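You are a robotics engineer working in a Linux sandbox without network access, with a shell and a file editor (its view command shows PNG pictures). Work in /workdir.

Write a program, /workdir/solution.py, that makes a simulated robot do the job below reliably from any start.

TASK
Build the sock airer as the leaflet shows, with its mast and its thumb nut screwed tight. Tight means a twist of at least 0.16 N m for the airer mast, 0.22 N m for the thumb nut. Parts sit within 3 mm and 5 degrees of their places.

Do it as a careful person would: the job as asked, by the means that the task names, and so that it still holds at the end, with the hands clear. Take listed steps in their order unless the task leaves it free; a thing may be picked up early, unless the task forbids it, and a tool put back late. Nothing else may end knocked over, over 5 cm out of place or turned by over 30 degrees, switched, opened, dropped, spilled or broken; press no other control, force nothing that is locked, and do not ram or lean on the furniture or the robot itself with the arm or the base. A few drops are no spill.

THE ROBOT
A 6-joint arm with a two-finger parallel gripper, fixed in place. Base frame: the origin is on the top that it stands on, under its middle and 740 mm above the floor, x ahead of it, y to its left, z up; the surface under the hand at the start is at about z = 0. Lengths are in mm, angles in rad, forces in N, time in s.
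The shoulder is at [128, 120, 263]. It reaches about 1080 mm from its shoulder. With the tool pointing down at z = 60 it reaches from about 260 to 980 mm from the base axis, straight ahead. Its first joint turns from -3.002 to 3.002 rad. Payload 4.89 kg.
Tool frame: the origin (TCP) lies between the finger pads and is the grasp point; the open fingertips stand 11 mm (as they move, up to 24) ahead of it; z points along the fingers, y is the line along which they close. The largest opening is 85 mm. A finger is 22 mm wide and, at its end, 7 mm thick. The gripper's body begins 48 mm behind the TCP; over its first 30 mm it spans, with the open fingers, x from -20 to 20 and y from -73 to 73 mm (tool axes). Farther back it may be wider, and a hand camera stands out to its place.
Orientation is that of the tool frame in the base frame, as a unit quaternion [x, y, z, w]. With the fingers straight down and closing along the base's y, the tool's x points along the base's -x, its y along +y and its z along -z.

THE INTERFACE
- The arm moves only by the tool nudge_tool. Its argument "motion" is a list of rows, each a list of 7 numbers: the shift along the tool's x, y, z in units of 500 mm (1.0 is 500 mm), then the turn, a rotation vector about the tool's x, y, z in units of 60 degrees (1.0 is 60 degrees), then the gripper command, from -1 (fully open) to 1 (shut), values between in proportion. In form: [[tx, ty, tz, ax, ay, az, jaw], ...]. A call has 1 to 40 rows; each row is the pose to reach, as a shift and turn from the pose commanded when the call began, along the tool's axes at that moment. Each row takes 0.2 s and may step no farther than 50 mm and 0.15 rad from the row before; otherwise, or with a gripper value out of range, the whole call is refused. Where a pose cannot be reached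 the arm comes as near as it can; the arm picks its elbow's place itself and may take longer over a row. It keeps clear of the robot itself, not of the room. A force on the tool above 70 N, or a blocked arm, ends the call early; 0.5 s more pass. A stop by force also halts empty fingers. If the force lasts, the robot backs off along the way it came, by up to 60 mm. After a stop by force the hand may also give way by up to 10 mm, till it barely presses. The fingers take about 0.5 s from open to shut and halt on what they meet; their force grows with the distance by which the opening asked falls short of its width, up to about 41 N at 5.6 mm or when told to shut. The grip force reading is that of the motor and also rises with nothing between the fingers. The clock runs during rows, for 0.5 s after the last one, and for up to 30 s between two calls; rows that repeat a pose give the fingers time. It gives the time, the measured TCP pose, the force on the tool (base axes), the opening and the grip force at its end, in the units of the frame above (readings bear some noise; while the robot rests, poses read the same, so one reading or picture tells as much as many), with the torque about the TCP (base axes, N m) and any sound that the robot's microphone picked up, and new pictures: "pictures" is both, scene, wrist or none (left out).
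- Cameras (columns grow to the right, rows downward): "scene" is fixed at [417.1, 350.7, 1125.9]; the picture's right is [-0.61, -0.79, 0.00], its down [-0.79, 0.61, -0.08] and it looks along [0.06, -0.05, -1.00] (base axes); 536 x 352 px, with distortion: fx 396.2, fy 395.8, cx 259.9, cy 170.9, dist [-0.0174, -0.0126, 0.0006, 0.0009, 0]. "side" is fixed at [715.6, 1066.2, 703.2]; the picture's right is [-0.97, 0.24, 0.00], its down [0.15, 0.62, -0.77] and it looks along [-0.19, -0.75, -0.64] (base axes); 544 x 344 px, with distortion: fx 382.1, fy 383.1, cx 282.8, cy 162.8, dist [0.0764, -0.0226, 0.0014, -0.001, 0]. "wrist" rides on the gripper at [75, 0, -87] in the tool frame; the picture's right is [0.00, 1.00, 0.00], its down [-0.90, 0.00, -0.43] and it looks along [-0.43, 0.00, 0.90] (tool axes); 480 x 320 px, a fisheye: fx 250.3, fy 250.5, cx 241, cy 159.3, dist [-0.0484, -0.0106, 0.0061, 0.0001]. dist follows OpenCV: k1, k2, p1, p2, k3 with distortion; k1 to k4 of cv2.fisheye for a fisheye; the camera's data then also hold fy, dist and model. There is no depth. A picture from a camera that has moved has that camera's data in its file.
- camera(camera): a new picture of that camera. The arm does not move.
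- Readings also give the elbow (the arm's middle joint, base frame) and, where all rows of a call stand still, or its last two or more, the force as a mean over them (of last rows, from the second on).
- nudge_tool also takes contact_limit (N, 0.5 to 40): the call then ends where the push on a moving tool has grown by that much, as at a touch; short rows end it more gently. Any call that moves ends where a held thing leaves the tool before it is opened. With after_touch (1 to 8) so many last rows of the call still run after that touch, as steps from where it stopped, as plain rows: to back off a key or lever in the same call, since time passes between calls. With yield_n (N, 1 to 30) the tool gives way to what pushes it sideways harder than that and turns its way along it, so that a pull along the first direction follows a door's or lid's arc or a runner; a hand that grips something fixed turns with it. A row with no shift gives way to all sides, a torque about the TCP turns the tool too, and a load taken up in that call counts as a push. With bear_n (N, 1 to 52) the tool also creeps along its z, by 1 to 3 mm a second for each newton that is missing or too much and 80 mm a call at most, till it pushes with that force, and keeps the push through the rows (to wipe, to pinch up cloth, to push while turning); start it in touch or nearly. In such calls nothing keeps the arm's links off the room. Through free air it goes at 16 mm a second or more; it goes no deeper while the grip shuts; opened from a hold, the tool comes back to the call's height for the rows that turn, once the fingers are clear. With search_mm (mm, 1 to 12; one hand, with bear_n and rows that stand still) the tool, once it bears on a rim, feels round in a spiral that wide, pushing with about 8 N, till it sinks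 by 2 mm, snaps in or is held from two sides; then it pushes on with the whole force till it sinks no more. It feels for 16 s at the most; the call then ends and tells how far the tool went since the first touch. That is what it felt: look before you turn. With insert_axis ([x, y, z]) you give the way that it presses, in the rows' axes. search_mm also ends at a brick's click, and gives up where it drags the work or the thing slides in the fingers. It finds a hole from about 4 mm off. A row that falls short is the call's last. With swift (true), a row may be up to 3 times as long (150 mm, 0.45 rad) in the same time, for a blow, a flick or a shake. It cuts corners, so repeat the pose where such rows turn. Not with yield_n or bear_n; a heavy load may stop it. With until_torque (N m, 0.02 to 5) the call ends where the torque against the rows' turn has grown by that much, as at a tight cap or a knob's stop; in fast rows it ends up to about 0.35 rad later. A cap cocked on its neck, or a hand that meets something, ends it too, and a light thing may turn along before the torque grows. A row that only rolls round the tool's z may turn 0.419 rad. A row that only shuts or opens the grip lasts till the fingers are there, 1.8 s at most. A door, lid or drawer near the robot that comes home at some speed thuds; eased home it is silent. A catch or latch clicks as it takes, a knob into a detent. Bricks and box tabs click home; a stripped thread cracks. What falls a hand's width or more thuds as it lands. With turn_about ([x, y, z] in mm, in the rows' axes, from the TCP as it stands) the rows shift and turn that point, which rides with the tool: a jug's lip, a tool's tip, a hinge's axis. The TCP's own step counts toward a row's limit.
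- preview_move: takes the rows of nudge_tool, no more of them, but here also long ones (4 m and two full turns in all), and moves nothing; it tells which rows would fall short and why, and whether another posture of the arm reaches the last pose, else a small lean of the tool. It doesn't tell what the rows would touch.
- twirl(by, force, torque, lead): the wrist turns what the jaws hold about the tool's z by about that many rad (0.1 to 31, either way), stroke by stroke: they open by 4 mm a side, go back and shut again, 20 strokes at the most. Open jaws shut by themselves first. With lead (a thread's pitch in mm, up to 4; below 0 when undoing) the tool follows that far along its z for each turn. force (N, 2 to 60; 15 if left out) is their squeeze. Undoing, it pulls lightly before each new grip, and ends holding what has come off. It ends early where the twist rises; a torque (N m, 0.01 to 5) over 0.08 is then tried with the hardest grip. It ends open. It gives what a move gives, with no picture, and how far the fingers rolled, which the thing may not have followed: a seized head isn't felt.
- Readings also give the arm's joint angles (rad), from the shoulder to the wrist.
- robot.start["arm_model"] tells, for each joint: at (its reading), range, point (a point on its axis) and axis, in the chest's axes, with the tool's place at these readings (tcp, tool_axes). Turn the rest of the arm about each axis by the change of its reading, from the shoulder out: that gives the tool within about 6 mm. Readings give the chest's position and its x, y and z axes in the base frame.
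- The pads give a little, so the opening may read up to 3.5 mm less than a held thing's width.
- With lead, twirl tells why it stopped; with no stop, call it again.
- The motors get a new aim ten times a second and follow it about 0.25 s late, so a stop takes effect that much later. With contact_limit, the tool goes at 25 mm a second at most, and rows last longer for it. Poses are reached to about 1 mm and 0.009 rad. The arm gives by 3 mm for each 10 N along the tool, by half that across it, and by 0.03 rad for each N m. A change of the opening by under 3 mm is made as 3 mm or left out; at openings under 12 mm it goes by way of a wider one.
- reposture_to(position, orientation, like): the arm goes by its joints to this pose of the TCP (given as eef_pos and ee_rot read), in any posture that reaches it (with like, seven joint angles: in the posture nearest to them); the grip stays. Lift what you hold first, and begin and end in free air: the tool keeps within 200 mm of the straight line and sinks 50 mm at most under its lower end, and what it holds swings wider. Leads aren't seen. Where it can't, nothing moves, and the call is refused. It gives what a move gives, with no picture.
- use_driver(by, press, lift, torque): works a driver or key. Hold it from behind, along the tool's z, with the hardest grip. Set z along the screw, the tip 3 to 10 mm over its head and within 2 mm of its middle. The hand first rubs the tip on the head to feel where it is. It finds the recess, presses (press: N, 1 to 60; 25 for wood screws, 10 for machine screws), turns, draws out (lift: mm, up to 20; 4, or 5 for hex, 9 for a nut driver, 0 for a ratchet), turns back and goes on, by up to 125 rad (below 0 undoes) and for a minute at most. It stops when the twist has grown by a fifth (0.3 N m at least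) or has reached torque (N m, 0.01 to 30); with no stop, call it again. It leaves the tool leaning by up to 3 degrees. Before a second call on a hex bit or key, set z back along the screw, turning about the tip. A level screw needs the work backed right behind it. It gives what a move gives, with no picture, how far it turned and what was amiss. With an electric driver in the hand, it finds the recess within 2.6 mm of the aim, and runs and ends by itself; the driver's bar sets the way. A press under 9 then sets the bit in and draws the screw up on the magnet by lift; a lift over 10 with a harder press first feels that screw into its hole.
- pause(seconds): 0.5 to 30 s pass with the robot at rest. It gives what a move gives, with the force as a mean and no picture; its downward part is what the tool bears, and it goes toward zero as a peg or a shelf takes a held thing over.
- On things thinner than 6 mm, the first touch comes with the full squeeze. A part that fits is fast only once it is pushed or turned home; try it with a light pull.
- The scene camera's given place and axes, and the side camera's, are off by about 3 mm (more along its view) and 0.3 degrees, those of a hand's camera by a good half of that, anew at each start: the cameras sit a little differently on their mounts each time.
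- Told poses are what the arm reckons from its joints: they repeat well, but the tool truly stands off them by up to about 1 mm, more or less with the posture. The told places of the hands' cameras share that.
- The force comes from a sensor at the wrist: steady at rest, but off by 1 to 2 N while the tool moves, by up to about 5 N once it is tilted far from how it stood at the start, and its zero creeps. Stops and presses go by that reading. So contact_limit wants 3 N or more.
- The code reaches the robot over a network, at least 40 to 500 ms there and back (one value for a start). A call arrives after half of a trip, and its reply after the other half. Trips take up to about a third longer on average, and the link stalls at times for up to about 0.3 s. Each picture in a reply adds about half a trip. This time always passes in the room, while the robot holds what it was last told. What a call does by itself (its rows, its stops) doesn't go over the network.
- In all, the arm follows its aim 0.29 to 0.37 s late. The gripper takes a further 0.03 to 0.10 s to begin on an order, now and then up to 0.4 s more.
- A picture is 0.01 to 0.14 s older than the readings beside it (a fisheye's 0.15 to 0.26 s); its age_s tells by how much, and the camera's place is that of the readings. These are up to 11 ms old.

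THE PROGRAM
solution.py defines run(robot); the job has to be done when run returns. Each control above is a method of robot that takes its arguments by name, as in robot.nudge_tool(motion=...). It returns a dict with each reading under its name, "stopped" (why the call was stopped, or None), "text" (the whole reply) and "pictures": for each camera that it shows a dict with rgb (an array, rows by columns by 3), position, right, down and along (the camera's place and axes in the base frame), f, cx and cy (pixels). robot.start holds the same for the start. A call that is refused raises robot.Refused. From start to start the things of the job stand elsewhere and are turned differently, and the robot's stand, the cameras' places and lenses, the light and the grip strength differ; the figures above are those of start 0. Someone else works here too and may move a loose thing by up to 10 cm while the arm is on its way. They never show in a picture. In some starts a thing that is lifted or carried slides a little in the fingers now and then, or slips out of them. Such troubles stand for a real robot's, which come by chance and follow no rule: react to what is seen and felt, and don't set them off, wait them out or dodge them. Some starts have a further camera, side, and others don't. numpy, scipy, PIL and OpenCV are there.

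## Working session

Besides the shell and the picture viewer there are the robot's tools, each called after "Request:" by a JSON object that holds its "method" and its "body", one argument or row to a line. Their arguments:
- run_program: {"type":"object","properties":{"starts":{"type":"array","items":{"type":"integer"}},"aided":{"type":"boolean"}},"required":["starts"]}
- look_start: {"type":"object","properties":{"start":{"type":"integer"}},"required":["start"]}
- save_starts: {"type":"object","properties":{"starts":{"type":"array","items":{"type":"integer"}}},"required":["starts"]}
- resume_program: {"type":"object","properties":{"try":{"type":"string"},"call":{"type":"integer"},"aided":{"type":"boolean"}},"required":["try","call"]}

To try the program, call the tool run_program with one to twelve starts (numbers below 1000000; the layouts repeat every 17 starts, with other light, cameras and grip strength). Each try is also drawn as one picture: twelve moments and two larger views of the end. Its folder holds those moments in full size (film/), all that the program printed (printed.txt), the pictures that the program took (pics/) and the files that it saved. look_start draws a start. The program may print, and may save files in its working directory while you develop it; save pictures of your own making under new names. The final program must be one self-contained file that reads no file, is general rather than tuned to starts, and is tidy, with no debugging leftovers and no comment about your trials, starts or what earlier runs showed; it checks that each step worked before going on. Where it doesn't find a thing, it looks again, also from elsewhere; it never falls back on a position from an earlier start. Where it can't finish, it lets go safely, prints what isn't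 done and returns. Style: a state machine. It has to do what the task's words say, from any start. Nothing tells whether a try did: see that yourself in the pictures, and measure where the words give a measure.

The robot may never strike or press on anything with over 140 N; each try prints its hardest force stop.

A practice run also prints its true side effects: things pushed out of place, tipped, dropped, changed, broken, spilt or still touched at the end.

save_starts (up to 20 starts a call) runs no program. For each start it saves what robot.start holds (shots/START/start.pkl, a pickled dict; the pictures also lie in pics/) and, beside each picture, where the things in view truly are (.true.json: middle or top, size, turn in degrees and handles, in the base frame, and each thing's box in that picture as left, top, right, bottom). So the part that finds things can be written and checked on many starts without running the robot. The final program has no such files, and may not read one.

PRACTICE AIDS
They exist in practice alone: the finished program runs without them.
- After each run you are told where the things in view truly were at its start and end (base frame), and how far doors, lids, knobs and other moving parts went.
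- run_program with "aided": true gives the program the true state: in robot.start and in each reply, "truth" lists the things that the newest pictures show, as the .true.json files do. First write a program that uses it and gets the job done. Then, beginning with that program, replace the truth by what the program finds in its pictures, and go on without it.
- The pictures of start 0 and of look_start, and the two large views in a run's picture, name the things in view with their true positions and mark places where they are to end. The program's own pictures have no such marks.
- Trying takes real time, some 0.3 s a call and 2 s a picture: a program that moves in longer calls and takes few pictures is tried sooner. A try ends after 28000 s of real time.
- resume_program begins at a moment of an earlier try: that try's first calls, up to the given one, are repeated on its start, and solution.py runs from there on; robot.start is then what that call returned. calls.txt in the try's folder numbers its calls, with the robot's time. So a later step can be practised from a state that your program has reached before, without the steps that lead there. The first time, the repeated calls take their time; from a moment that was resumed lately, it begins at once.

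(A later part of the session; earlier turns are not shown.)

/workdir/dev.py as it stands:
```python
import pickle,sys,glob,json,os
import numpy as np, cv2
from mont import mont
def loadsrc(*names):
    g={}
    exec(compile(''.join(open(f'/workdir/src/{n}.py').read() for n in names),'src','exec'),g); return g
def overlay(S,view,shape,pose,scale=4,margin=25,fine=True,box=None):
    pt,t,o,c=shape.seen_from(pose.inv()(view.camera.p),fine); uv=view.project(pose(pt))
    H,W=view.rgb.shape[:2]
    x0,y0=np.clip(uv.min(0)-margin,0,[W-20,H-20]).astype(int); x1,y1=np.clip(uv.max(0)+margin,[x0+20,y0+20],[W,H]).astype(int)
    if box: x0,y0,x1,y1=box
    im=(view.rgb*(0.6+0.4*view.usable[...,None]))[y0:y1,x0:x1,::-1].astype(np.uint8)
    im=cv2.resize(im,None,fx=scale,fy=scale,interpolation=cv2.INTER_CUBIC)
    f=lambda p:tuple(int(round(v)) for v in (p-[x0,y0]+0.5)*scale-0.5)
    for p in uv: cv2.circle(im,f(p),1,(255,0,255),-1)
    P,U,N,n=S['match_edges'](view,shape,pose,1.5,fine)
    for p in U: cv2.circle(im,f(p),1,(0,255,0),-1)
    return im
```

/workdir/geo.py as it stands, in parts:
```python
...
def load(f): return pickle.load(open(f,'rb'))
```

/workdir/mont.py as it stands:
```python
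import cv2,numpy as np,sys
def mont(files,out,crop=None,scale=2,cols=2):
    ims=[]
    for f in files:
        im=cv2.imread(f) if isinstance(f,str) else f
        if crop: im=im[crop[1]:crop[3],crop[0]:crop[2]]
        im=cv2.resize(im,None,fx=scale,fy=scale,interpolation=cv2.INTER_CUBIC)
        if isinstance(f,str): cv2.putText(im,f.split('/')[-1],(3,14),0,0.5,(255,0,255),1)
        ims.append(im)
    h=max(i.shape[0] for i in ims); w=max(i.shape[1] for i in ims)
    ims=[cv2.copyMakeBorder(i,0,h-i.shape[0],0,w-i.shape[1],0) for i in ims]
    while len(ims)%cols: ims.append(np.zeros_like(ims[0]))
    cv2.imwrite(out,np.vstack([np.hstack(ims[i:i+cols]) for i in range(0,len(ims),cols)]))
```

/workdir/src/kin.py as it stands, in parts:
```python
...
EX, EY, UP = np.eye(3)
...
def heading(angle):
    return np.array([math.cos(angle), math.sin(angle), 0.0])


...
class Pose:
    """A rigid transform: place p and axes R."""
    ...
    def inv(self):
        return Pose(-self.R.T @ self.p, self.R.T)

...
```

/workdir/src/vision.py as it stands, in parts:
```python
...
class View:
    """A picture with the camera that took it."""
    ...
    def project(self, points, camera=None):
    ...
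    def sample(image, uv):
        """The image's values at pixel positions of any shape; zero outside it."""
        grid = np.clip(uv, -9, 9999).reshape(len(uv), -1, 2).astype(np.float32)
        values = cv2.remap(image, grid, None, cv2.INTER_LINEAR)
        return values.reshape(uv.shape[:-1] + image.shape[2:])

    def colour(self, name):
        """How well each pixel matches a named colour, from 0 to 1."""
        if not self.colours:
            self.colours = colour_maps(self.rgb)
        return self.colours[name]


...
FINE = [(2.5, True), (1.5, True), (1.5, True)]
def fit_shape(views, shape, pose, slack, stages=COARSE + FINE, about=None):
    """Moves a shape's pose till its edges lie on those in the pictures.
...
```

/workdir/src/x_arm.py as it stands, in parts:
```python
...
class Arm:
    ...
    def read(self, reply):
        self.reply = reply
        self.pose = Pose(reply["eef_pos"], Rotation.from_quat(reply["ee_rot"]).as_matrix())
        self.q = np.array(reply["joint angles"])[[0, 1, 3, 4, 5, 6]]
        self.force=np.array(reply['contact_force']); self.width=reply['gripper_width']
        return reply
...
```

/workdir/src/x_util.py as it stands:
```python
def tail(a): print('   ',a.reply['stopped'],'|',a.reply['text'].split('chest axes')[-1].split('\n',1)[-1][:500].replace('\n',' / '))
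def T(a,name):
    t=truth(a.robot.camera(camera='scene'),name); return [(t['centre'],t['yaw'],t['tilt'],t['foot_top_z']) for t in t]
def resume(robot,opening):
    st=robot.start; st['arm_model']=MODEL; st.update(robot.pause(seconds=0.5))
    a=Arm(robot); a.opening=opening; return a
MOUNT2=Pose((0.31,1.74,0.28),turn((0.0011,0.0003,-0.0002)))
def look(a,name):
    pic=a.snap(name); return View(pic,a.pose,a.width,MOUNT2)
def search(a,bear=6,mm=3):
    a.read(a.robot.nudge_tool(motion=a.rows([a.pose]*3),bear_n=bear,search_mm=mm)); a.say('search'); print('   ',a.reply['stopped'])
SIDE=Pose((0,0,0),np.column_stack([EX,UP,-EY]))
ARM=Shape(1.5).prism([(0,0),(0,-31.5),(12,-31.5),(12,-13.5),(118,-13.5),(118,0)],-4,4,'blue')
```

Request:
{"method": "resume_program", "body": {
  "try": "018_start2",
  "call": 106
}}

```text
start 2: the program ran to its end; ended at 397 s after 87 calls; force stops 0; side effects: sa arm4 is still touched; picture: runs/021_start2/film.png
truly, at the start (base frame, mm): airer foot middle [681.0, 213.0, 25.0], turned 77.0 degrees; drip dish middle [439.0, 309.0, 11.0], turned -110.0 degrees; slotted crown middle [713.0, 552.0, 12.0], turned -4.0 degrees; airer arm middle [879.0, 361.0, 34.0], turned -45.0 degrees; airer arm middle [849.0, 332.0, 34.0], turned -45.0 degrees; airer arm middle [820.0, 302.0, 34.0], turned -45.0 degrees; airer arm middle [511.0, -6.0, 34.0], turned -45.0 degrees; airer arm middle [482.0, -36.0, 34.0], turned -45.0 degrees; airer arm middle [452.0, -66.0, 34.0], turned -45.0 degrees; locking disc middle [618.0, 44.0, 4.0], turned -134.0 degrees; airer mast middle [457.0, 98.0, 15.0], turned -136.0 degrees; thumb nut middle [337.0, 205.0, 13.0], turned -46.0 degrees; wool rinse flask cap middle [512.0, -330.0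, 177.0], turned -133.0 degrees; wool rinse flask middle [512.0, -330.0, 93.0], turned -133.0 degrees; washing line carton middle [419.0, -424.0, 40.0], turned -133.0 degrees; sock airer leaflet middle [807.0, 3.0, 133.0], turned -134.0 degrees
truly, at the end (base frame, mm): airer foot middle [681.0, 213.0, 25.0], turned 77.0 degrees; drip dish middle [681.0, 212.0, 25.0], turned -109.0 degrees; slotted crown middle [681.0, 213.0, 183.0], turned -8.0 degrees; airer arm middle [879.0, 361.0, 34.0], turned -45.0 degrees; airer arm middle [849.0, 332.0, 34.0], turned -45.0 degrees; airer arm middle [820.0, 302.0, 34.0], turned -45.0 degrees; airer arm middle [511.0, -6.0, 34.0], turned -45.0 degrees; airer arm middle [613.0, 223.0, 228.0], turned 172.0 degrees; airer arm middle [452.0, -66.0, 34.0], turned -45.0 degrees; locking disc middle [618.0, 44.0, 4.0], turned -134.0 degrees; airer mast middle [681.0, 213.0, 133.0], turned 78.0 degrees; thumb nut middle [337.0, 205.0, 13.0], turned -46.0 degrees; sock airer leaflet middle [807.0, 3.0, 133.0], turned -134.0 degrees
(0, 0) crown [680.3 213.7 171. ] 175.9 0.87 held [26.37 -0.25 11.39] [-0.  -0.3 -0.1] 0.94 err [ 0.13  0.18 20.55] [-0.26  0.05  8.05] [-0.5  0.2  0.1]
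(0, 0.5) crown [680.2 213.7 171. ] 175.8 0.9 held [23.95 -0.13 11.06] [-0.  -0.3  0.5] 1.0 err [-0.64  0.03 20.23] [-0.54  0.03 18.23] [-0.8 -0.1  0.6]
(0, -0.5) crown [680.4 213.5 171. ] 175.9 0.85 held [26.39 -0.33 11.25] [-0.  -0.3 -0.2] 0.94 err [7.000e-02 2.000e-02 2.046e+01] [-0.2  -0.4   8.16] [-0.5  0.3 -0.1]
(0, 1) crown [680.2 213.6 171. ] 175.4 0.9 held [24.33 -0.14 11.  ] [ 0.  -0.3  0.4] 1.0 err [ 0.14  0.99 21.26] [-0.14  0.67 18.26] [-0.8  0.2  0.6]
(0, -1) crown [680.3 213.7 171. ] 175.4 0.89 held [26.24 -0.18 11.3 ] [-0.  -0.3 -0.1] 0.94 err [-0.33 -0.79 20.63] [-0.72 -0.92 16.63] [-0.5  0.2 -0.3]
(1, 0) crown [681.2 213.9 171. ] 174.6 0.88 held [24.01 -0.2  10.97] [-0.  -0.3  0.5] 1.0 err [ 0.13 -0.65 20.02] [ 0.66  0.1  18.22] [-0.5  0.3  0.2]
(-1, 0) crown [681.3 214.1 171. ] 174.8 0.88 held [26.46 -0.17 11.34] [ 0.  -0.4 -0.2] 0.95 err [-0.15  0.22 19.59] [-0.95  0.15 16.69] [-1.   0.1  0.4]
(0, 1.5) crown [681.6 213.8 171. ] 175.0 0.87 held [24.17 -0.16 10.93] [-0.  -0.4  0.5] 1.0 err [ 0.78  2.08 20.26] [-0.15  1.3  18.26] [-0.7  0.2  0.6]
(0, -1.5) crown [681.6 213.9 171. ] 174.8 0.88 held [26.31 -0.13 11.16] [-0.  -0.3 -0.2] 0.91 err [ 0.42 -1.18 20.37] [ 0.41 -1.08 16.87] [-0.6  0.1 -0.4]
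(1.6, 0) crown [681.2 214.5 171. ] 172.2 0.86 held [24.38 -0.04 10.93] [ 0.  -0.4  0.4] 1.0 err [ 1.67 -0.12 20.55] [ 1.36 -0.06 17.05] [-1.1  0.2  0.5]
(-1.6, 0) crown [681.5 214.2 171. ] 171.8 0.91 held [25.75 -0.19 11.29] [-0.  -0.3  0. ] 0.94 err [-1.86  0.64 20.21] [-1.89  0.13 17.61] [-0.3  0.2  0.4]
```

```bash
cd /workdir && cat > t5.py <<'EOF'
from dev import *
import geo
S=loadsrc('kin','vision','x_util'); globals().update(S)
ims=[]
held=Pose((26.5,0,11),np.diag([-1,1,-1.]))@SIDE
for n in range(4):
    pic,p,R,T,w=geo.load(f'runs/021_start2/o{n}.pkl'); v=View(pic,Pose(p,R),w,MOUNT2)
    tool=Pose(v.told.p-R@[75,0,-87],R)
    h=fit_shape([v],ARM,tool@held,[2,1,1,0,0.02,0.01],[(4,False)]+FINE,about=tool); print((tool.inv()@h.pose).p)
    ims.append(overlay(S,v,ARM,h.pose,6,box=(215,100,265,200)))
mont(ims,'v/a.png',None,1,4)
EOF
python3 t5.py
```

```text
[26.37147724 -0.25002249 11.39112228]
[23.94911903 -0.13140825 11.06482952]
[26.38607147 -0.32886488 11.25013792]
[24.3315114  -0.1431111  10.99587014]
```

View /workdir/v/a.png

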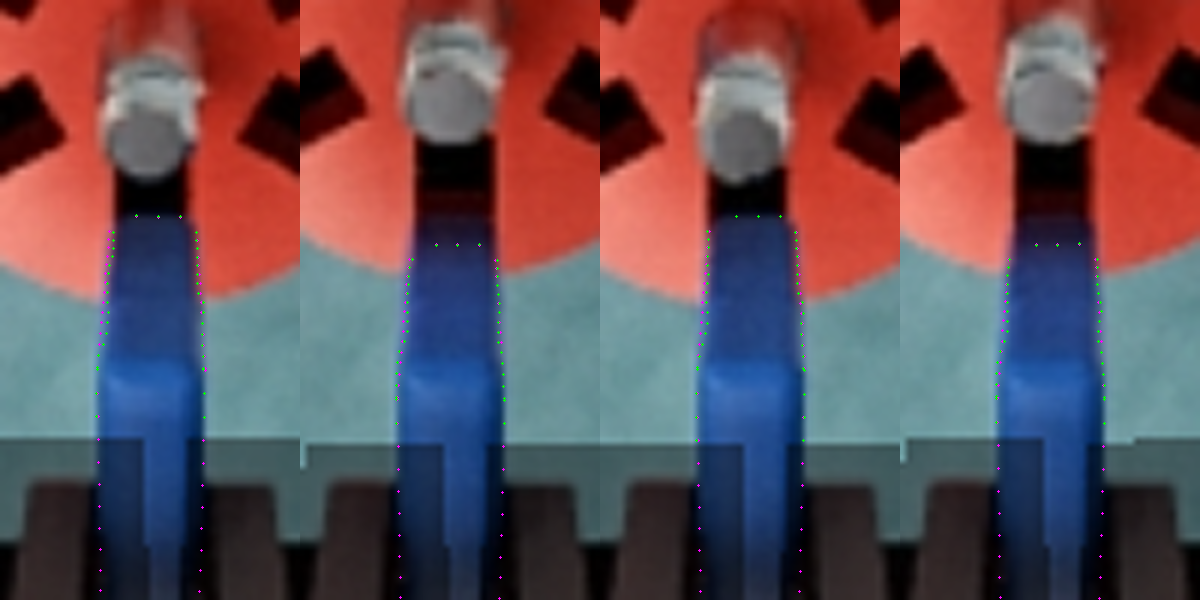

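```bash
cd /workdir
for r in 007 008 009; do echo == $r; tail -22 runs/${r}_start2/solution.py | cut -c1-220; head -c 2500 runs/${r}_start2/printed.txt; done
```

```text
== 007
    return [t for t in reply['truth'] if t['name']==name]
def tail(a): print('   ',a.reply['text'].split('chest axes')[1].split('\n',1)[-1][:600])
def run(robot):
    a=Arm(robot); k=a.kin
    side=robot.start['pictures']['side']; print(side['position'],side['along'])
    b=bearing(side['right'])
    for i,yaw in enumerate((b,b+math.pi/2)):
        a.travel(Pose([720,520,260],pointing_down(yaw))); a.snap(f'hand{i}','side'); a.snap(f'handtop{i}','scene')
    foot=np.array([681,213,0.]); R=pointing_down(math.pi)
    a.opening=62; g=Pose([439,309,27.5],R); a.travel(g,150); a.settle(g,0.8); a.grip(0); a.say('dish'); a.snap('dish_held')
    a.travel(Pose(foot+[0,0,85],R),100); a.snap('dish_over')
    a.follow([Pose(foot+[0,0,30],R)],contact_limit=5,step=5); a.say('dish down')
    a.grip(62); a.follow([a.pose.at_height(120)]); a.snap('dish_on')
    ax=unit(heading(math.radians(-136))-0.053*UP); c=np.array([457,98,15.])
    mast=Pose(c-97*ax,axes(ax,UP))
    R=axes(unit(-ax*0.707-mast.R[:,0]*0.707),-ax); g=Pose(mast([11,0,75]),R)
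    a.opening=34; a.travel(g.shifted(-50*R[:,2]),200); a.snap('mast_pre'); a.follow([g],step=15); a.settle(g,0.8); a.say('at mast'); a.grip(0); a.say('mast'); a.snap('mast_held')
    held=a.pose.inv()@mast
    a.follow([a.pose.at_height(150)]); a.say('lifted')
    T=Pose(foot+[0,0,70],axes(UP,heading(math.radians(180))))
    g=T@held.inv(); print(g.p,k.solve(g)); a.travel(g,220); a.settle(g,0.8); a.snap('mast_over'); a.snap('mast_over_s','side'); print(truth(a.robot.camera(camera='scene'),'airer mast'))
    a.follow([g.shifted([0,0,-45])],contact_limit=5,step=4); a.say('mast down'); print((a.pose@held).p); a.snap('mast_touch')
[ 748.1 1547.7 1184.2] [-0.0711 -0.7633 -0.6421]
dish p [439.6, 307.5, 28.4] F [-0.2, -0.1, 0.5] T [-0.02, -0.01, -0.02] w 7.6 25.1 q [0.4  0.53 2.2  2.73 1.57 0.4 ]
STOP stopped in row 3: the force on the tool changed by as much as was asked; the commanded pose now lies on the row's line, as far along as the tool got
dish down p [681.2, 213.3, 78.8] F [0.0, 0.4, 0.7] T [-0.04, 0.0, 0.01] w 7.6 24.9 q [0.13 0.67 1.68 2.35 1.57 0.13]
at mast p [445.5, 87.2, 198.5] F [-1.2, -0.7, -2.3] T [0.23, -0.21, 0.01] w 34.3 0.1 q [-0.69 -0.21  2.78  2.69  0.74  1.74]
mast p [445.5, 87.2, 198.5] F [-1.2, -0.8, -2.2] T [0.23, -0.21, 0.02] w 0.0 18.0 q [-0.69 -0.21  2.78  2.69  0.74  1.74]
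lifted p [445.5, 87.2, 198.5] F [-1.0, -0.7, -2.3] T [0.22, -0.18, 0.03] w 0.0 17.8 q [-0.69 -0.21  2.78  2.69  0.74  1.74]
[496.92229577 212.78029858 173.04073984] [0.27287626 0.37868621 2.54569413 3.68880697 1.76582044 0.19984772]
[{'name': 'airer mast', 'centre': [457.0, 98.0, 15.0], 'size': [40.0, 40.0, 194.0], 'yaw': -136.0, 'tilt': 93, 'foot_top_z': [-10.0, 40.0]}]
mast down p [496.5, 212.6, 127.9] F [-0.5, -1.6, -0.1] T [0.12, -0.03, 0.2] w 0.0 17.6 q [0.28 0.56 2.54 3.86 1.77 0.21]
[680.11710879 211.42086171  24.04716893]
== 008
        mid = [self.kin.chain(qa + (qb - qa) * t)[0] for t in np.linspace(0, 1, 8)[1:-1]] if qa is not None and qb is not None else []
        if not mid: print('no IK', qa, qb)
        return self.follow([a] + mid + [b, goal])
    def grip(self, opening):
        self.opening = opening
        self.read(self.robot.nudge_tool(motion=self.rows([self.pose]*2)))
    def snap(self, name, cam='wrist'):
        o = self.robot.camera(camera=cam); pic = o['pictures'][cam]
        pickle.dump((pic, self.pose.p, self.pose.R, o.get('truth'), self.width), open(f'{name}.pkl', 'wb'))
        cv2.imwrite(f'{name}.png', pic['rgb'][:, :, ::-1]); return pic
    def say(self, tag):
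        r=self.reply; print(tag, 'p', r['eef_pos'], 'F', r['contact_force'], 'T', r['torque'], 'w', r['gripper_width'], r['gripper_force'], 'q', self.q.round(2))
def truth(reply,name):
    return [t for t in reply['truth'] if t['name']==name]
MODEL= {'at': [-0.71401, 0.15778, 0.0, 1.72351, 1.87972, 1.57062, -0.71506], 'range': [[-2.96706, 2.96706], [-1.65806, 1.95477], [0.0, 0.0], [0.03491, 2.86234], [-1.15192, 4.76475], [-2.96706, 2.96706], [-3.05433, 3.0543
S0=None
def run(robot):
    st=robot.start; print(st.keys())
    st['arm_model']=MODEL
    a=Arm(robot); a.opening=62; a.say('start'); a.snap('s0')
    for w in (50,44,40,36,30,0):
        a.grip(w); a.say(f'w{w}'); a.snap(f's{w}'); print(truth(a.robot.camera(camera='wrist'),'drip dish'))
dict_keys(['stopped', 'text', 'time', 'eef_pos', 'ee_rot', 'contact_force', 'torque', 'gripper_width', 'gripper_force', 'joint angles', 'elbow', "joints allow a turn about the tool's z of", 'chest position', 'chest axes', 'truth', 'pictures', 'arm_model'])
start p [439.0, 308.4, 27.6] F [-0.6, 1.4, 4.2] T [0.06, -0.05, 0.03] w 65.6 2.0 q [0.4  0.53 2.2  2.73 1.57 0.4 ]
w50 p [438.9, 307.9, 27.9] F [0.0, -1.0, 2.4] T [0.08, -0.02, 0.0] w 54.0 0.2 q [0.4  0.53 2.21 2.74 1.57 0.4 ]
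[{'name': 'drip dish', 'centre': [439.0, 316.0, 11.0], 'size': [132.0, 132.0, 22.0], 'yaw': -109.0, 'tilt': 0, 'foot_top_z': [0.0, 22.0]}]
w44 p [438.7, 307.9, 27.1] F [-0.2, -0.1, 0.1] T [0.02, -0.03, 0.01] w 44.0 0.0 q [0.4  0.53 2.21 2.74 1.57 0.4 ]
[{'name': 'drip dish', 'centre': [440.0, 328.0, 11.0], 'size': [132.0, 132.0, 22.0], 'yaw': -110.0, 'tilt': 0, 'foot_top_z': [0.0, 22.0]}]
w40 p [438.7, 307.9, 27.1] F [-0.3, -0.1, 0.0] T [0.02, -0.03, 0.02] w 40.0 0.0 q [0.4  0.53 2.21 2.74 1.57 0.4 ]
[{'name': 'drip dish', 'centre': [440.0, 328.0, 11.0], 'size': [132.0, 132.0, 22.0], 'yaw': -110.0, 'tilt': 0, 'foot_top_z': [0.0, 22.0]}]
w36 p [438.7, 307.9, 27.1] F [-0.2, -0.4, 0.0] T [0.06, -0.01, 0.02] w 35.9 0.0 q [0.4  0.53 2.21 2.74 1.57 0.4 ]
[{'name': 'drip dish', 'centre': [440.0, 328.0, 11.0], 'size': [132.0, 132.0, 22.0], 'yaw': -110.0, 'tilt': 0, 'foot_top_z': [0.0, 22.0]}]
w30 p [438.6, 307.9, 27.3] F [-0.3, 0.3, 0.5] T [-0.04, -0.03, 0.02] w 30.0 0.0 q [0.4  0.53 2.21 2.74 1.57 0.4 ]
[{'name': 'drip dish', 'centre': [440.0, 328.0, 11.0], 'size': [132.0, 132.0, 22.0], 'yaw': -110.0, 'tilt': 0, 'foot_top_z': [0.0, 22.0]}]
w0 p [438.8, 307.8, 28.2] F [-0.3, -0.1, 2.8] T [-0.07, -0.04, -0.01] w 7.6 24.7 q [0.4  0.53 2.21 2.74 1.57 0.4 ]
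[{'name': 'drip dish', 'centre': [439.0, 325.0, 11.0], 'size': [132.0, 132.0, 22.0], 'yaw': -109.0, 'tilt': 0, 'foot_top_z': [0.0, 22.0]}]
== 009
    def grip(self, opening):
        self.opening = opening
        self.read(self.robot.nudge_tool(motion=self.rows([self.pose]*2)))
    def snap(self, name, cam='wrist'):
        o = self.robot.camera(camera=cam); pic = o['pictures'][cam]
        pickle.dump((pic, self.pose.p, self.pose.R, o.get('truth'), self.width), open(f'{name}.pkl', 'wb'))
        cv2.imwrite(f'{name}.png', pic['rgb'][:, :, ::-1]); return pic
    def say(self, tag):
        r=self.reply; print(tag, 'p', r['eef_pos'], 'F', r['contact_force'], 'T', r['torque'], 'w', r['gripper_width'], r['gripper_force'], 'q', self.q.round(2))
def truth(reply,name):
    return [t for t in reply['truth'] if t['name']==name]
MODEL= {'at': [-0.71401, 0.15778, 0.0, 1.72351, 1.87972, 1.57062, -0.71506], 'range': [[-2.96706, 2.96706], [-1.65806, 1.95477], [0.0, 0.0], [0.03491, 2.86234], [-1.15192, 4.76475], [-2.96706, 2.96706], [-3.05433, 3.0543
def run(robot):
    st=robot.start
    st['arm_model']=MODEL
    if 'eef_pos' not in st: st.update(robot.pause(seconds=0.5))
    a=Arm(robot); a.say('start')
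    R=pointing_down(math.pi)
    a.opening=62; g=Pose([439,309,27.5],R); a.travel(g.at_height(150),150); a.say('above'); print(truth(a.robot.camera(camera='wrist'),'drip dish'))
    for z in (100,60,45,35,27.5):
        a.follow([g.at_height(z)]); a.say('z'); print(truth(a.robot.camera(camera='wrist'),'drip dish')[0]['centre'])
    a.snap('s0'); a.grip(0); a.say('grip')
start p [720.1, 519.8, 259.6] F [-0.3, 0.1, 0.1] T [0.0, -0.04, 0.02] w 85.3 0.0 q [ 0.51  0.92  0.7   1.62  1.57 -0.97]
above p [438.2, 308.8, 151.5] F [0.0, -0.1, 0.0] T [0.02, 0.01, 0.01] w 62.1 0.0 q [0.41 0.23 2.14 2.37 1.58 0.41]
[{'name': 'drip dish', 'centre': [439.0, 309.0, 11.0], 'size': [132.0, 132.0, 22.0], 'yaw': -110.0, 'tilt': 0, 'foot_top_z': [0.0, 22.0]}]
z p [439.7, 308.4, 99.5] F [-0.2, 0.1, 0.7] T [-0.02, -0.03, 0.03] w 62.1 0.1 q [0.4  0.35 2.18 2.54 1.57 0.41]
[439.0, 309.0, 11.0]
z p [438.7, 309.6, 59.9] F [-0.5, 0.2, 0.2] T [-0.03, -0.07, 0.03] w 62.1 0.0 q [0.4  0.44 2.2  2.64 1.57 0.4 ]
[418.0, 404.0, 11.0]
z p [439.1, 309.0, 45.0] F [-0.2, 0.3, -0.2] T [-0.05, -0.03, 0.01] w 62.1 0.0 q [0.41 0.48 2.2  2.69 1.57 0.41]
[418.0, 404.0, 11.0]
z p [439.3, 308.9, 35.2] F [-0.5, 0.0, 0.1] T [0.01, -0.07, 0.02] w 62.1 0.0 q [0.41 0.51 2.2  2.72 1.57 0.41]
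[418.0, 404.0, 11.0]
z p [439.2, 309.4, 30.0] F [-0.1, 0.7, 7.4] T [0.27, -0.05, 0.03] w 63.2 1.9 q [0.4  0.52 2.21 2.74 1.56 0.4 ]
[418.0, 404.0, 11.0]
grip p [440.2, 308.7, 36.0] F [-1.5, -2.7, 23.8] T [-0.03, 0.15, 0.06] w 0.0 18.8 q [0.4  0.51 2.2  2.7  1.57 0.4 ]
```

```bash
cd /workdir && cat > ex9.py <<'EOF'
def run(robot):
    a=resume(robot,0); k=a.kin
    np.set_printoptions(suppress=True,linewidth=200)
    def raw(rows,**o):
        a.read(robot.nudge_tool(motion=[[x/500,y/500,z/500,0,0,0,1] for x,y,z in rows],**o)); return a.pose.p
    p0=a.pose.p.copy(); R=a.pose.R.copy()
    for ax in (0,1):
        out=[]
        for i in range(12):
            out.append(((raw([0.25*np.eye(3)[ax]]*2)-p0)@R).round(1).tolist())
        print('steps',out); raw([-3*np.eye(3)[ax]]*2)
    for amp in (3,10):
        out=[]
        for i in range(8):
            out.append(((raw([(0,0,-amp),(0,0,-amp),(0,0,0),(0,0,0)])-p0)@R).round(1).tolist())
        print('updown',amp,out)
    out=[]; c=np.zeros(3)
    for i in range(12):
        c+=[0,0.25,0]; out.append(((raw([(0,0.25,-4),(0,0.25,-4),(0,0.25,0),(0,0.25,0)])-p0)@R-c).round(1).tolist())
    print('hop y',out)
    out=[]
    for i in range(12):
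        c+=[0.25,0,0]; out.append(((raw([(0.25,0,-4),(0.25,0,-4),(0.25,0,0),(0.25,0,0)])-p0)@R-c).round(1).tolist())
    print('hop x',out)
    out=[]
    for i in range(12):
        c+=[0,-0.25,0]; out.append(((raw([(3,3,-3),(3,3,-3),(0,-0.25,0),(0,-0.25,0)])-p0)@R-c).round(1).tolist())
    print('diag y',out)
EOF
cat src/kin.py src/vision.py src/x_model.py src/x_arm.py src/x_util.py ex9.py > solution.py
```

```text
(no output)
```

Request:
{"method": "resume_program", "body": {
  "try": "018_start2",
  "call": 106
}}

```text
start 2: the program ran to its end; ended at 402 s after 79 calls; force stops 0; side effects: sa arm4 is still touched; picture: runs/022_start2/film.png
truly, at the start (base frame, mm): airer foot middle [681.0, 213.0, 25.0], turned 77.0 degrees; drip dish middle [439.0, 309.0, 11.0], turned -110.0 degrees; slotted crown middle [713.0, 552.0, 12.0], turned -4.0 degrees; airer arm middle [879.0, 361.0, 34.0], turned -45.0 degrees; airer arm middle [849.0, 332.0, 34.0], turned -45.0 degrees; airer arm middle [820.0, 302.0, 34.0], turned -45.0 degrees; airer arm middle [511.0, -6.0, 34.0], turned -45.0 degrees; airer arm middle [482.0, -36.0, 34.0], turned -45.0 degrees; airer arm middle [452.0, -66.0, 34.0], turned -45.0 degrees; locking disc middle [618.0, 44.0, 4.0], turned -134.0 degrees; airer mast middle [457.0, 98.0, 15.0], turned -136.0 degrees; thumb nut middle [337.0, 205.0, 13.0], turned -46.0 degrees; wool rinse flask cap middle [512.0, -330.0, 177.0], turned -133.0 degrees; wool rinse flask middle [512.0, -330.0, 93.0], turned -133.0 degrees; washing line carton middle [419.0, -424.0, 40.0], turned -133.0 degrees; sock airer leaflet middle [807.0, 3.0, 133.0], turned -134.0 degrees
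truly, at the end (base frame, mm): airer foot middle [681.0, 213.0, 25.0], turned 77.0 degrees; drip dish middle [681.0, 212.0, 25.0], turned -109.0 degrees; slotted crown middle [680.0, 213.0, 183.0], turned -4.0 degrees; airer arm middle [879.0, 361.0, 34.0], turned -45.0 degrees; airer arm middle [849.0, 332.0, 34.0], turned -45.0 degrees; airer arm middle [820.0, 302.0, 34.0], turned -45.0 degrees; airer arm middle [511.0, -6.0, 34.0], turned -45.0 degrees; airer arm middle [613.0, 218.0, 228.0], turned 176.0 degrees; airer arm middle [452.0, -66.0, 34.0], turned -45.0 degrees; locking disc middle [618.0, 44.0, 4.0], turned -134.0 degrees; airer mast middle [681.0, 213.0, 133.0], turned 78.0 degrees; thumb nut middle [337.0, 205.0, 13.0], turned -46.0 degrees; sock airer leaflet middle [807.0, 3.0, 133.0], turned -134.0 degrees
steps [[0.0, 0.0, 0.0], [0.6, -0.4, -0.1], [0.6, -0.3, -0.2], [1.5, 0.2, 0.1], [1.5, 0.2, -0.0], [1.5, 0.2, -0.0], [1.5, 0.2, -0.0], [1.5, 0.2, -0.0], [2.0, -0.5, 0.3], [2.0, -0.5, 0.2], [2.7, 0.0, 0.2], [2.6, 0.0, 0.2]]
steps [[-0.1, 0.0, 0.2], [-0.1, 0.0, 0.2], [-0.1, 0.0, 0.2], [-0.1, 0.0, 0.2], [-0.9, 0.6, 0.2], [-0.5, 0.9, 0.2], [-0.3, 1.5, 0.6], [-0.3, 1.5, 0.6], [-0.3, 1.5, 0.7], [-0.3, 1.5, 0.7], [-0.3, 1.5, 0.7], [-0.1, 2.8, 0.5]]
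updown 3 [[-0.6, -0.2, -0.6], [-0.7, -0.1, -0.4], [0.1, -0.8, 0.1], [-0.1, -0.8, 0.3], [-0.1, -0.8, 0.5], [-0.3, -0.8, -0.3], [-0.4, -0.8, -0.1], [-0.3, -0.7, -0.1]]
updown 10 [[-0.3, -0.8, 0.3], [-0.3, -0.7, -0.3], [-0.2, -0.8, 0.3], [-0.2, -0.8, -0.4], [0.0, -0.8, -0.1], [-0.2, -0.8, 0.2], [-0.2, -0.8, -0.3], [-0.1, -0.8, -0.4]]
hop y [[-0.2, -1.0, -0.2], [-0.3, -1.2, -0.0], [0.1, -0.7, 0.2], [-0.1, -0.9, -0.2], [-0.2, -1.1, 0.0], [-0.4, -1.4, 0.2], [-0.4, -1.6, 0.2], [0.1, -1.2, -0.3], [-0.1, -1.4, 0.0], [-0.3, -1.7, 0.5], [-0.2, -1.2, -0.2], [-0.4, -1.5, 0.1]]
hop x [[-0.8, -1.5, -0.3], [-1.0, -1.4, 0.0], [-0.8, -1.8, -0.4], [-0.2, -0.8, -0.1], [-0.6, -0.8, 0.1], [-0.5, -1.4, -0.4], [-0.8, -1.4, -0.3], [-0.4, -0.9, -0.1], [-0.4, -1.4, 0.1], [-1.0, -1.1, 0.5], [-1.1, -1.3, -0.1], [-1.5, -1.3, 0.0]]
diag y [[-1.3, -1.1, -0.1], [-1.1, -0.8, -0.1], [-0.8, -1.0, 0.2], [-0.8, -0.9, 0.2], [-0.8, -0.6, 0.1], [-0.7, -0.5, 0.1], [-0.8, -0.3, 0.1], [-0.8, -0.2, 0.1], [-1.5, -0.6, 0.2], [-1.1, -0.5, 0.1], [-1.1, -0.4, -0.0], [-1.0, -0.2, -0.1]]
```

```bash
cd /workdir
cat > lay.py <<'EOF'
from dev import *
def things(s):
    out={}
    for f in glob.glob(f'/workdir/shots/{s}/pics/*.true.json'):
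        T=json.load(open(f)); T=T if isinstance(T,list) else T.get('things',T)
        for t in T: out[(t['name'],tuple(t['centre']))]=t
    return list(out.values())
if __name__=='__main__':
  for s in range(17):
    T=things(s); A=[t for t in T if t['name']=='airer arm']
    o=np.mean([t['centre'][:2] for t in A],0); y=np.radians(A[0]['yaw']); ey=np.array([np.cos(y),np.sin(y)]); ex=np.array([ey[1],-ey[0]])
    f=lambda c:'(%4d,%4d)'%((np.array(c[:2])-o)@ex,(np.array(c[:2])-o)@ey)
    line='%2d n%d y%3d base%s '%(s,len(A),A[0]['yaw'],f([60,0]))
    for n in ('foot','dish','crown','mast','disc','nut','leaflet'):
        for t in T:
            if t['name'].endswith(n): line+=f" {n[:2]}{f(t['centre'])}"+(f"{int((t['yaw']-A[0]['yaw']+90+180)%360-180):4d}" if n in('mast','leaflet') else '')
    print(line)
EOF
python3 lay.py
```

```text
 0 n6 y-45 base( 532,-273)  fo(  55, -23) di(-116,-228) cr(-441, -82) ma( 106,-270) 128 di( 265,-187) nu( 437,-116) le( -24, 190)   1
 1 n6 y  0 base(-525,-356)  fo(  14, -41) di( -96,-282) cr(-293,-201) ma( 163,-325)  -4 di( 272,-183) nu(  41,-210)
 2 n6 y-45 base( 532,-323)  fo( -57, -35) di(  46,-274) cr(-319,-252) ma( 182,-112)  -1 di( 107,  39) nu( 191,-272) le(   2, 202)   1
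 3 n6 y-45 base( 432,-273)  fo( -53, -26) di(-195,-245) cr(  64,-175) ma( 107, -94)-175 di( 116,  12) nu( 179,-290) le(  -3, 193)  -1
 4 n6 y-45 base( 532,-373)  fo(  59, -39) di( -44,-270) cr(-315,-317) ma( 397,  93) -22 di( 142,-301) nu( 429, -75) le(  49, 203)  -1
 5 n6 y-45 base( 482,-373)  fo(  10,-243) di( -58, -45) cr(-139,-309) ma( 110, -41)  69 di( 163,-256) nu( 373, -17) le(  22, 198)   1
 6 n6 y-90 base( 515,-416)  fo(  65,-152) di(-118,-197) cr( -29,   3) ma( 216,-310)  94 di( 391,-151) nu( 435,  -6) le( -67, 188)  -5
 7 n6 y-45 base( 532,-273)  fo(  14,-180) di(-209,-255) cr(-463, -35) ma( 402,  41) -25 di( -40, -18) nu( 186,-187) le( -26, 186)   1
 8 n6 y-45 base( 432,-273)  fo(  59, -28) di(-247,-384) cr(-107,  31) ma( 132,-124)  20 di(-147,-117) nu( 136,-238) le(  47, 202)   0
 9 n6 y-90 base( 465,-366)  fo(  39, -89) di(-193,-239) cr(-384,-116) ma( 423,-112)-164 di(   9,-269) nu( 348,  -5) le(  10, 178)   2
10 n6 y-90 base( 515,-416)  fo(  -9,-100) di(-379,-285) cr(-397,  -6) ma( 120,-294) 126 di( 261,-285) nu(  19,  55)
11 n6 y-45 base( 482,-323)  fo( -15,-233) di( -81, -27) cr(-370,-177) ma( 167,  15) -29 di(  62, -88) nu( 319,-155)
12 n6 y-45 base( 532,-273)  fo(  47,-238) di(-248,-303) cr(  34,  -3) ma( 369, -14) -63 di( 147,  24) nu( 282, 150) le( -11, 215)  -1
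13 n6 y  0 base(-525,-356)  fo( -37, -18) di( -12,-312) cr(-176,-230) ma( 362, -66)  45 di( 213,-114) nu( 271,-290) le( -62, 217)   1
14 n6 y-45 base( 532,-373)  fo(  57, -37) di(-189,-298) cr(-424,-261) ma( 195, -90) 135 di( -49,-183) nu( 398, -17)
15 n6 y-45 base( 432,-273)  fo( -54, -83) di(-331,-252) cr(-401,  15) ma( 150,  18)  43 di(  70,-236) nu( 411, -76) le( -61, 203)   0
16 n6 y-45 base( 482,-273)  fo( -33,-159) di(-214,-272) cr(-191,-135) ma( 279,-161)  21 di(   6,  16) nu(  59,-286) le(  32, 203)   3
```

Request:
{"method": "save_starts", "body": {
  "starts": [100,101,102,103,104,105,106,107,108,109,110,111,112,113,114,115,116,117,118,119]
}}

```text
shots/100: start.pkl, pics/000_scene.true.json, pics/000_wrist.true.json, pics/000_side.true.json
shots/101: start.pkl, pics/000_scene.true.json, pics/000_wrist.true.json, pics/000_side.true.json
shots/102: start.pkl, pics/000_scene.true.json, pics/000_wrist.true.json, pics/000_side.true.json
shots/103: start.pkl, pics/000_scene.true.json, pics/000_wrist.true.json, pics/000_side.true.json
shots/104: start.pkl, pics/000_scene.true.json, pics/000_wrist.true.json, pics/000_side.true.json
shots/105: start.pkl, pics/000_scene.true.json, pics/000_wrist.true.json, pics/000_side.true.json
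shots/106: start.pkl, pics/000_scene.true.json, pics/000_wrist.true.json, pics/000_side.true.json
shots/107: start.pkl, pics/000_scene.true.json, pics/000_wrist.true.json, pics/000_side.true.json
shots/108: start.pkl, pics/000_scene.true.json, pics/000_wrist.true.json, pics/000_side.true.json
shots/109: start.pkl, pics/000_scene.true.json, pics/000_wrist.true.json, pics/000_side.true.json
shots/110: start.pkl, pics/000_scene.true.json, pics/000_wrist.true.json, pics/000_side.true.json
shots/111: start.pkl, pics/000_scene.true.json, pics/000_wrist.true.json, pics/000_side.true.json
shots/112: start.pkl, pics/000_scene.true.json, pics/000_wrist.true.json, pics/000_side.true.json
shots/113: start.pkl, pics/000_scene.true.json, pics/000_wrist.true.json, pics/000_side.true.json
shots/114: start.pkl, pics/000_scene.true.json, pics/000_wrist.true.json, pics/000_side.true.json
shots/115: start.pkl, pics/000_scene.true.json, pics/000_wrist.true.json, pics/000_side.true.json
shots/116: start.pkl, pics/000_scene.true.json, pics/000_wrist.true.json, pics/000_side.true.json
shots/117: start.pkl, pics/000_scene.true.json, pics/000_wrist.true.json, pics/000_side.true.json
shots/118: start.pkl, pics/000_scene.true.json, pics/000_wrist.true.json, pics/000_side.true.json
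shots/119: start.pkl, pics/000_scene.true.json, pics/000_wrist.true.json, pics/000_side.true.json
```

```bash
cd /workdir && python3 -c "
from mont import mont
import glob
mont([glob.glob(f'shots/{s}/pics/*scene.png')[0] for s in range(100,116)],'v/a.png',None,0.66,4)"
```

```text
(no output)
```

View /workdir/v/a.png

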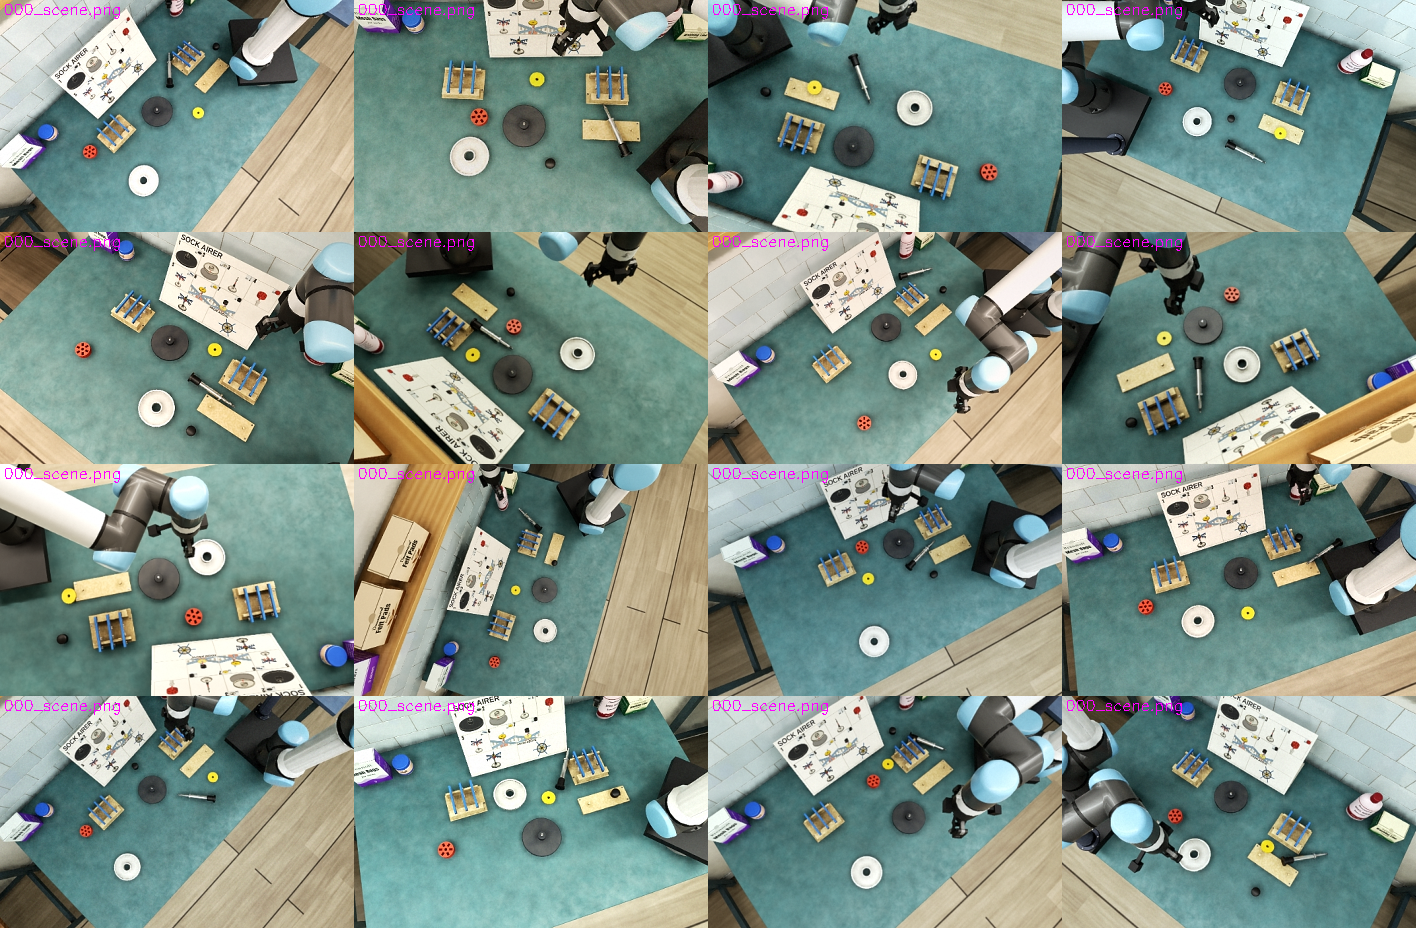

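```bash
cd /workdir && cat > t6.py <<'EOF'
from dev import *
from lay import things
S=loadsrc('kin','vision'); globals().update(S)
np.set_printoptions(suppress=True,linewidth=200,precision=2)
D={}
for s in list(range(17))+list(range(100,120)):
    st=pickle.load(open(f'shots/{s}/start.pkl','rb'))
    for cam in ('scene','wrist'):
        v=View(st['pictures'][cam]); rgb=cv2.GaussianBlur(v.rgb,(0,0),0.7)
        T=json.load(open(f'shots/{s}/pics/000_{cam}.true.json')); T=T if isinstance(T,list) else T.get('things',T)
        tab=v.colour('table')>0.9
        if tab.sum()<2000: continue
        ref=np.median(rgb[tab],0); D.setdefault(('table',cam),[]).append([*ref,*ref,s])
        for t in T:
            c=np.array(t['centre'],float); ring=lambda r,z:np.array([c*[1,1,0]+r*heading(a)+z*UP for a in np.arange(0,6.28,0.3)])
            n=t['name'].split()[-1]; y=heading(math.radians(t['yaw']))
            P={'foot':lambda:ring(50,12),'dish':lambda:ring(42,3),'crown':lambda:ring(26,24),'disc':lambda:ring(16,c[2]+4),'nut':lambda:ring(8,c[2]+11),
               'arm':lambda:np.array([c+20*UP+k*y for k in range(-50,50,5)]),'mast':lambda:np.array([c+10*UP+k*y for k in range(-90,-64,3)])}.get(n)
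            if P is None: continue
            D.setdefault((n,cam),[]).append([*np.median(v.sample(rgb,v.project(P())),0),*ref,s])
            if n=='mast': D.setdefault(('tube',cam),[]).append([*np.median(v.sample(rgb,v.project(np.array([c+k*y for k in range(-40,30,3)]))),0),*ref,s])
            if n=='arm': D.setdefault(('wood',cam),[]).append([*np.median(v.sample(rgb,v.project(np.array([c+6*UP-54*y+k*np.cross(y,UP) for k in (-22,-18,18,22)]))),0),*ref,s])
for k in sorted(D):
    a=np.array(D[k]); r,g,b=(a[:,:3]+6).T; f=lambda x:np.percentile(x,[2,10,50,90,98])
    print(k,len(a),'teal',f((g-r)/(g+r)),'warm',f((g-b)/(g+b)),'lev',f(g/(a[:,4]+6)),'g',f(g).round())
EOF
python3 t6.py
```

```text
('arm', 'scene') 222 teal [-0.05 -0.01  0.14  0.25  0.27] warm [-0.21 -0.18 -0.11  0.05  0.11] lev [0.66 0.76 0.93 1.08 1.31] g [ 86.  99. 123. 153. 167.]
('arm', 'wrist') 222 teal [-0.04  0.    0.16  0.3   0.33] warm [-0.22 -0.2  -0.11  0.05  0.1 ] lev [0.04 0.06 0.99 1.39 1.75] g [  6.   6. 118. 167. 186.]
('crown', 'scene') 37 teal [-0.48 -0.42 -0.33 -0.23 -0.09] warm [0.05 0.08 0.13 0.15 0.17] lev [0.49 0.54 0.65 0.83 0.93] g [ 54.  67.  88. 119. 128.]
('crown', 'wrist') 37 teal [-0.47 -0.4  -0.2   0.    0.02] warm [-0.    0.    0.08  0.15  0.21] lev [0.05 0.1  0.69 1.22 1.34] g [  6.  13.  95. 152. 168.]
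('disc', 'scene') 37 teal [-0.06 -0.05 -0.03 -0.    0.  ] warm [0.38 0.52 0.61 0.7  0.71] lev [1.53 1.6  1.78 1.88 1.93] g [202. 213. 236. 260. 260.]
('disc', 'wrist') 37 teal [-0.09 -0.05 -0.02  0.    0.01] warm [0.   0.   0.4  0.67 0.71] lev [0.04 0.06 1.87 2.31 2.71] g [  6.   6. 235. 261. 261.]
('dish', 'scene') 37 teal [-0.02 -0.01 -0.    0.01  0.01] warm [-0.    0.    0.02  0.03  0.04] lev [1.54 1.65 1.85 2.   2.05] g [217. 231. 248. 261. 261.]
('dish', 'wrist') 37 teal [-0.03 -0.02  0.    0.01  0.03] warm [-0.   -0.    0.01  0.04  0.05] lev [0.05 0.07 1.76 2.16 2.48] g [  6.   6. 237. 261. 261.]
('foot', 'scene') 37 teal [-0.04 -0.02  0.01  0.03  0.04] warm [-0.03 -0.02  0.    0.04  0.05] lev [0.47 0.49 0.55 0.66 0.8 ] g [ 57.  61.  74.  95. 108.]
('foot', 'wrist') 37 teal [-0.06 -0.04  0.01  0.03  0.05] warm [-0.03 -0.03  0.01  0.05  0.07] lev [0.15 0.46 0.7  1.03 1.15] g [ 17.  54.  84. 127. 145.]
('mast', 'scene') 37 teal [-0.06 -0.05 -0.01  0.14  0.22] warm [-0.04 -0.01  0.03  0.1   0.17] lev [0.13 0.15 0.37 0.77 1.52] g [ 16.  18.  50. 102. 203.]
('mast', 'wrist') 37 teal [-0.08 -0.05  0.    0.14  0.19] warm [-0.05 -0.    0.01  0.07  0.13] lev [0.04 0.05 0.34 0.91 1.17] g [  6.   6.  46. 102. 190.]
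('nut', 'scene') 37 teal [-0.06 -0.03  0.01  0.12  0.13] warm [-0.02 -0.01  0.04  0.09  0.15] lev [0.17 0.19 0.26 0.47 0.66] g [22. 24. 36. 60. 89.]
('nut', 'wrist') 37 teal [-0.07 -0.04  0.    0.07  0.12] warm [-0.01 -0.    0.01  0.07  0.1 ] lev [0.04 0.05 0.21 0.61 0.79] g [ 6.  6. 27. 71. 88.]
('table', 'scene') 37 teal [0.15 0.15 0.19 0.21 0.21] warm [-0.02 -0.01  0.01  0.04  0.05] lev [1. 1. 1. 1. 1.] g [112. 120. 132. 153. 169.]
('table', 'wrist') 37 teal [0.14 0.14 0.19 0.21 0.24] warm [-0.02 -0.02  0.01  0.05  0.05] lev [1. 1. 1. 1. 1.] g [ 87. 101. 123. 155. 191.]
('tube', 'scene') 37 teal [-0.06 -0.05  0.    0.09  0.21] warm [0.   0.   0.02 0.09 0.19] lev [0.55 0.65 1.26 1.65 1.78] g [ 70.  85. 167. 233. 241.]
('tube', 'wrist') 37 teal [-0.03 -0.01  0.    0.04  0.16] warm [-0.    0.    0.01  0.05  0.09] lev [0.04 0.05 1.24 2.02 2.31] g [  6.   6. 165. 246. 257.]
('wood', 'scene') 222 teal [-0.07 -0.06 -0.04 -0.02 -0.01] warm [0.1  0.11 0.14 0.18 0.21] lev [1.11 1.29 1.5  1.66 1.75] g [139. 169. 201. 228. 244.]
('wood', 'wrist') 222 teal [-0.1  -0.06 -0.02  0.06  0.2 ] warm [-0.15 -0.    0.1   0.17  0.2 ] lev [0.04 0.07 1.47 1.92 2.19] g [  6.   6. 182. 233. 260.]
```

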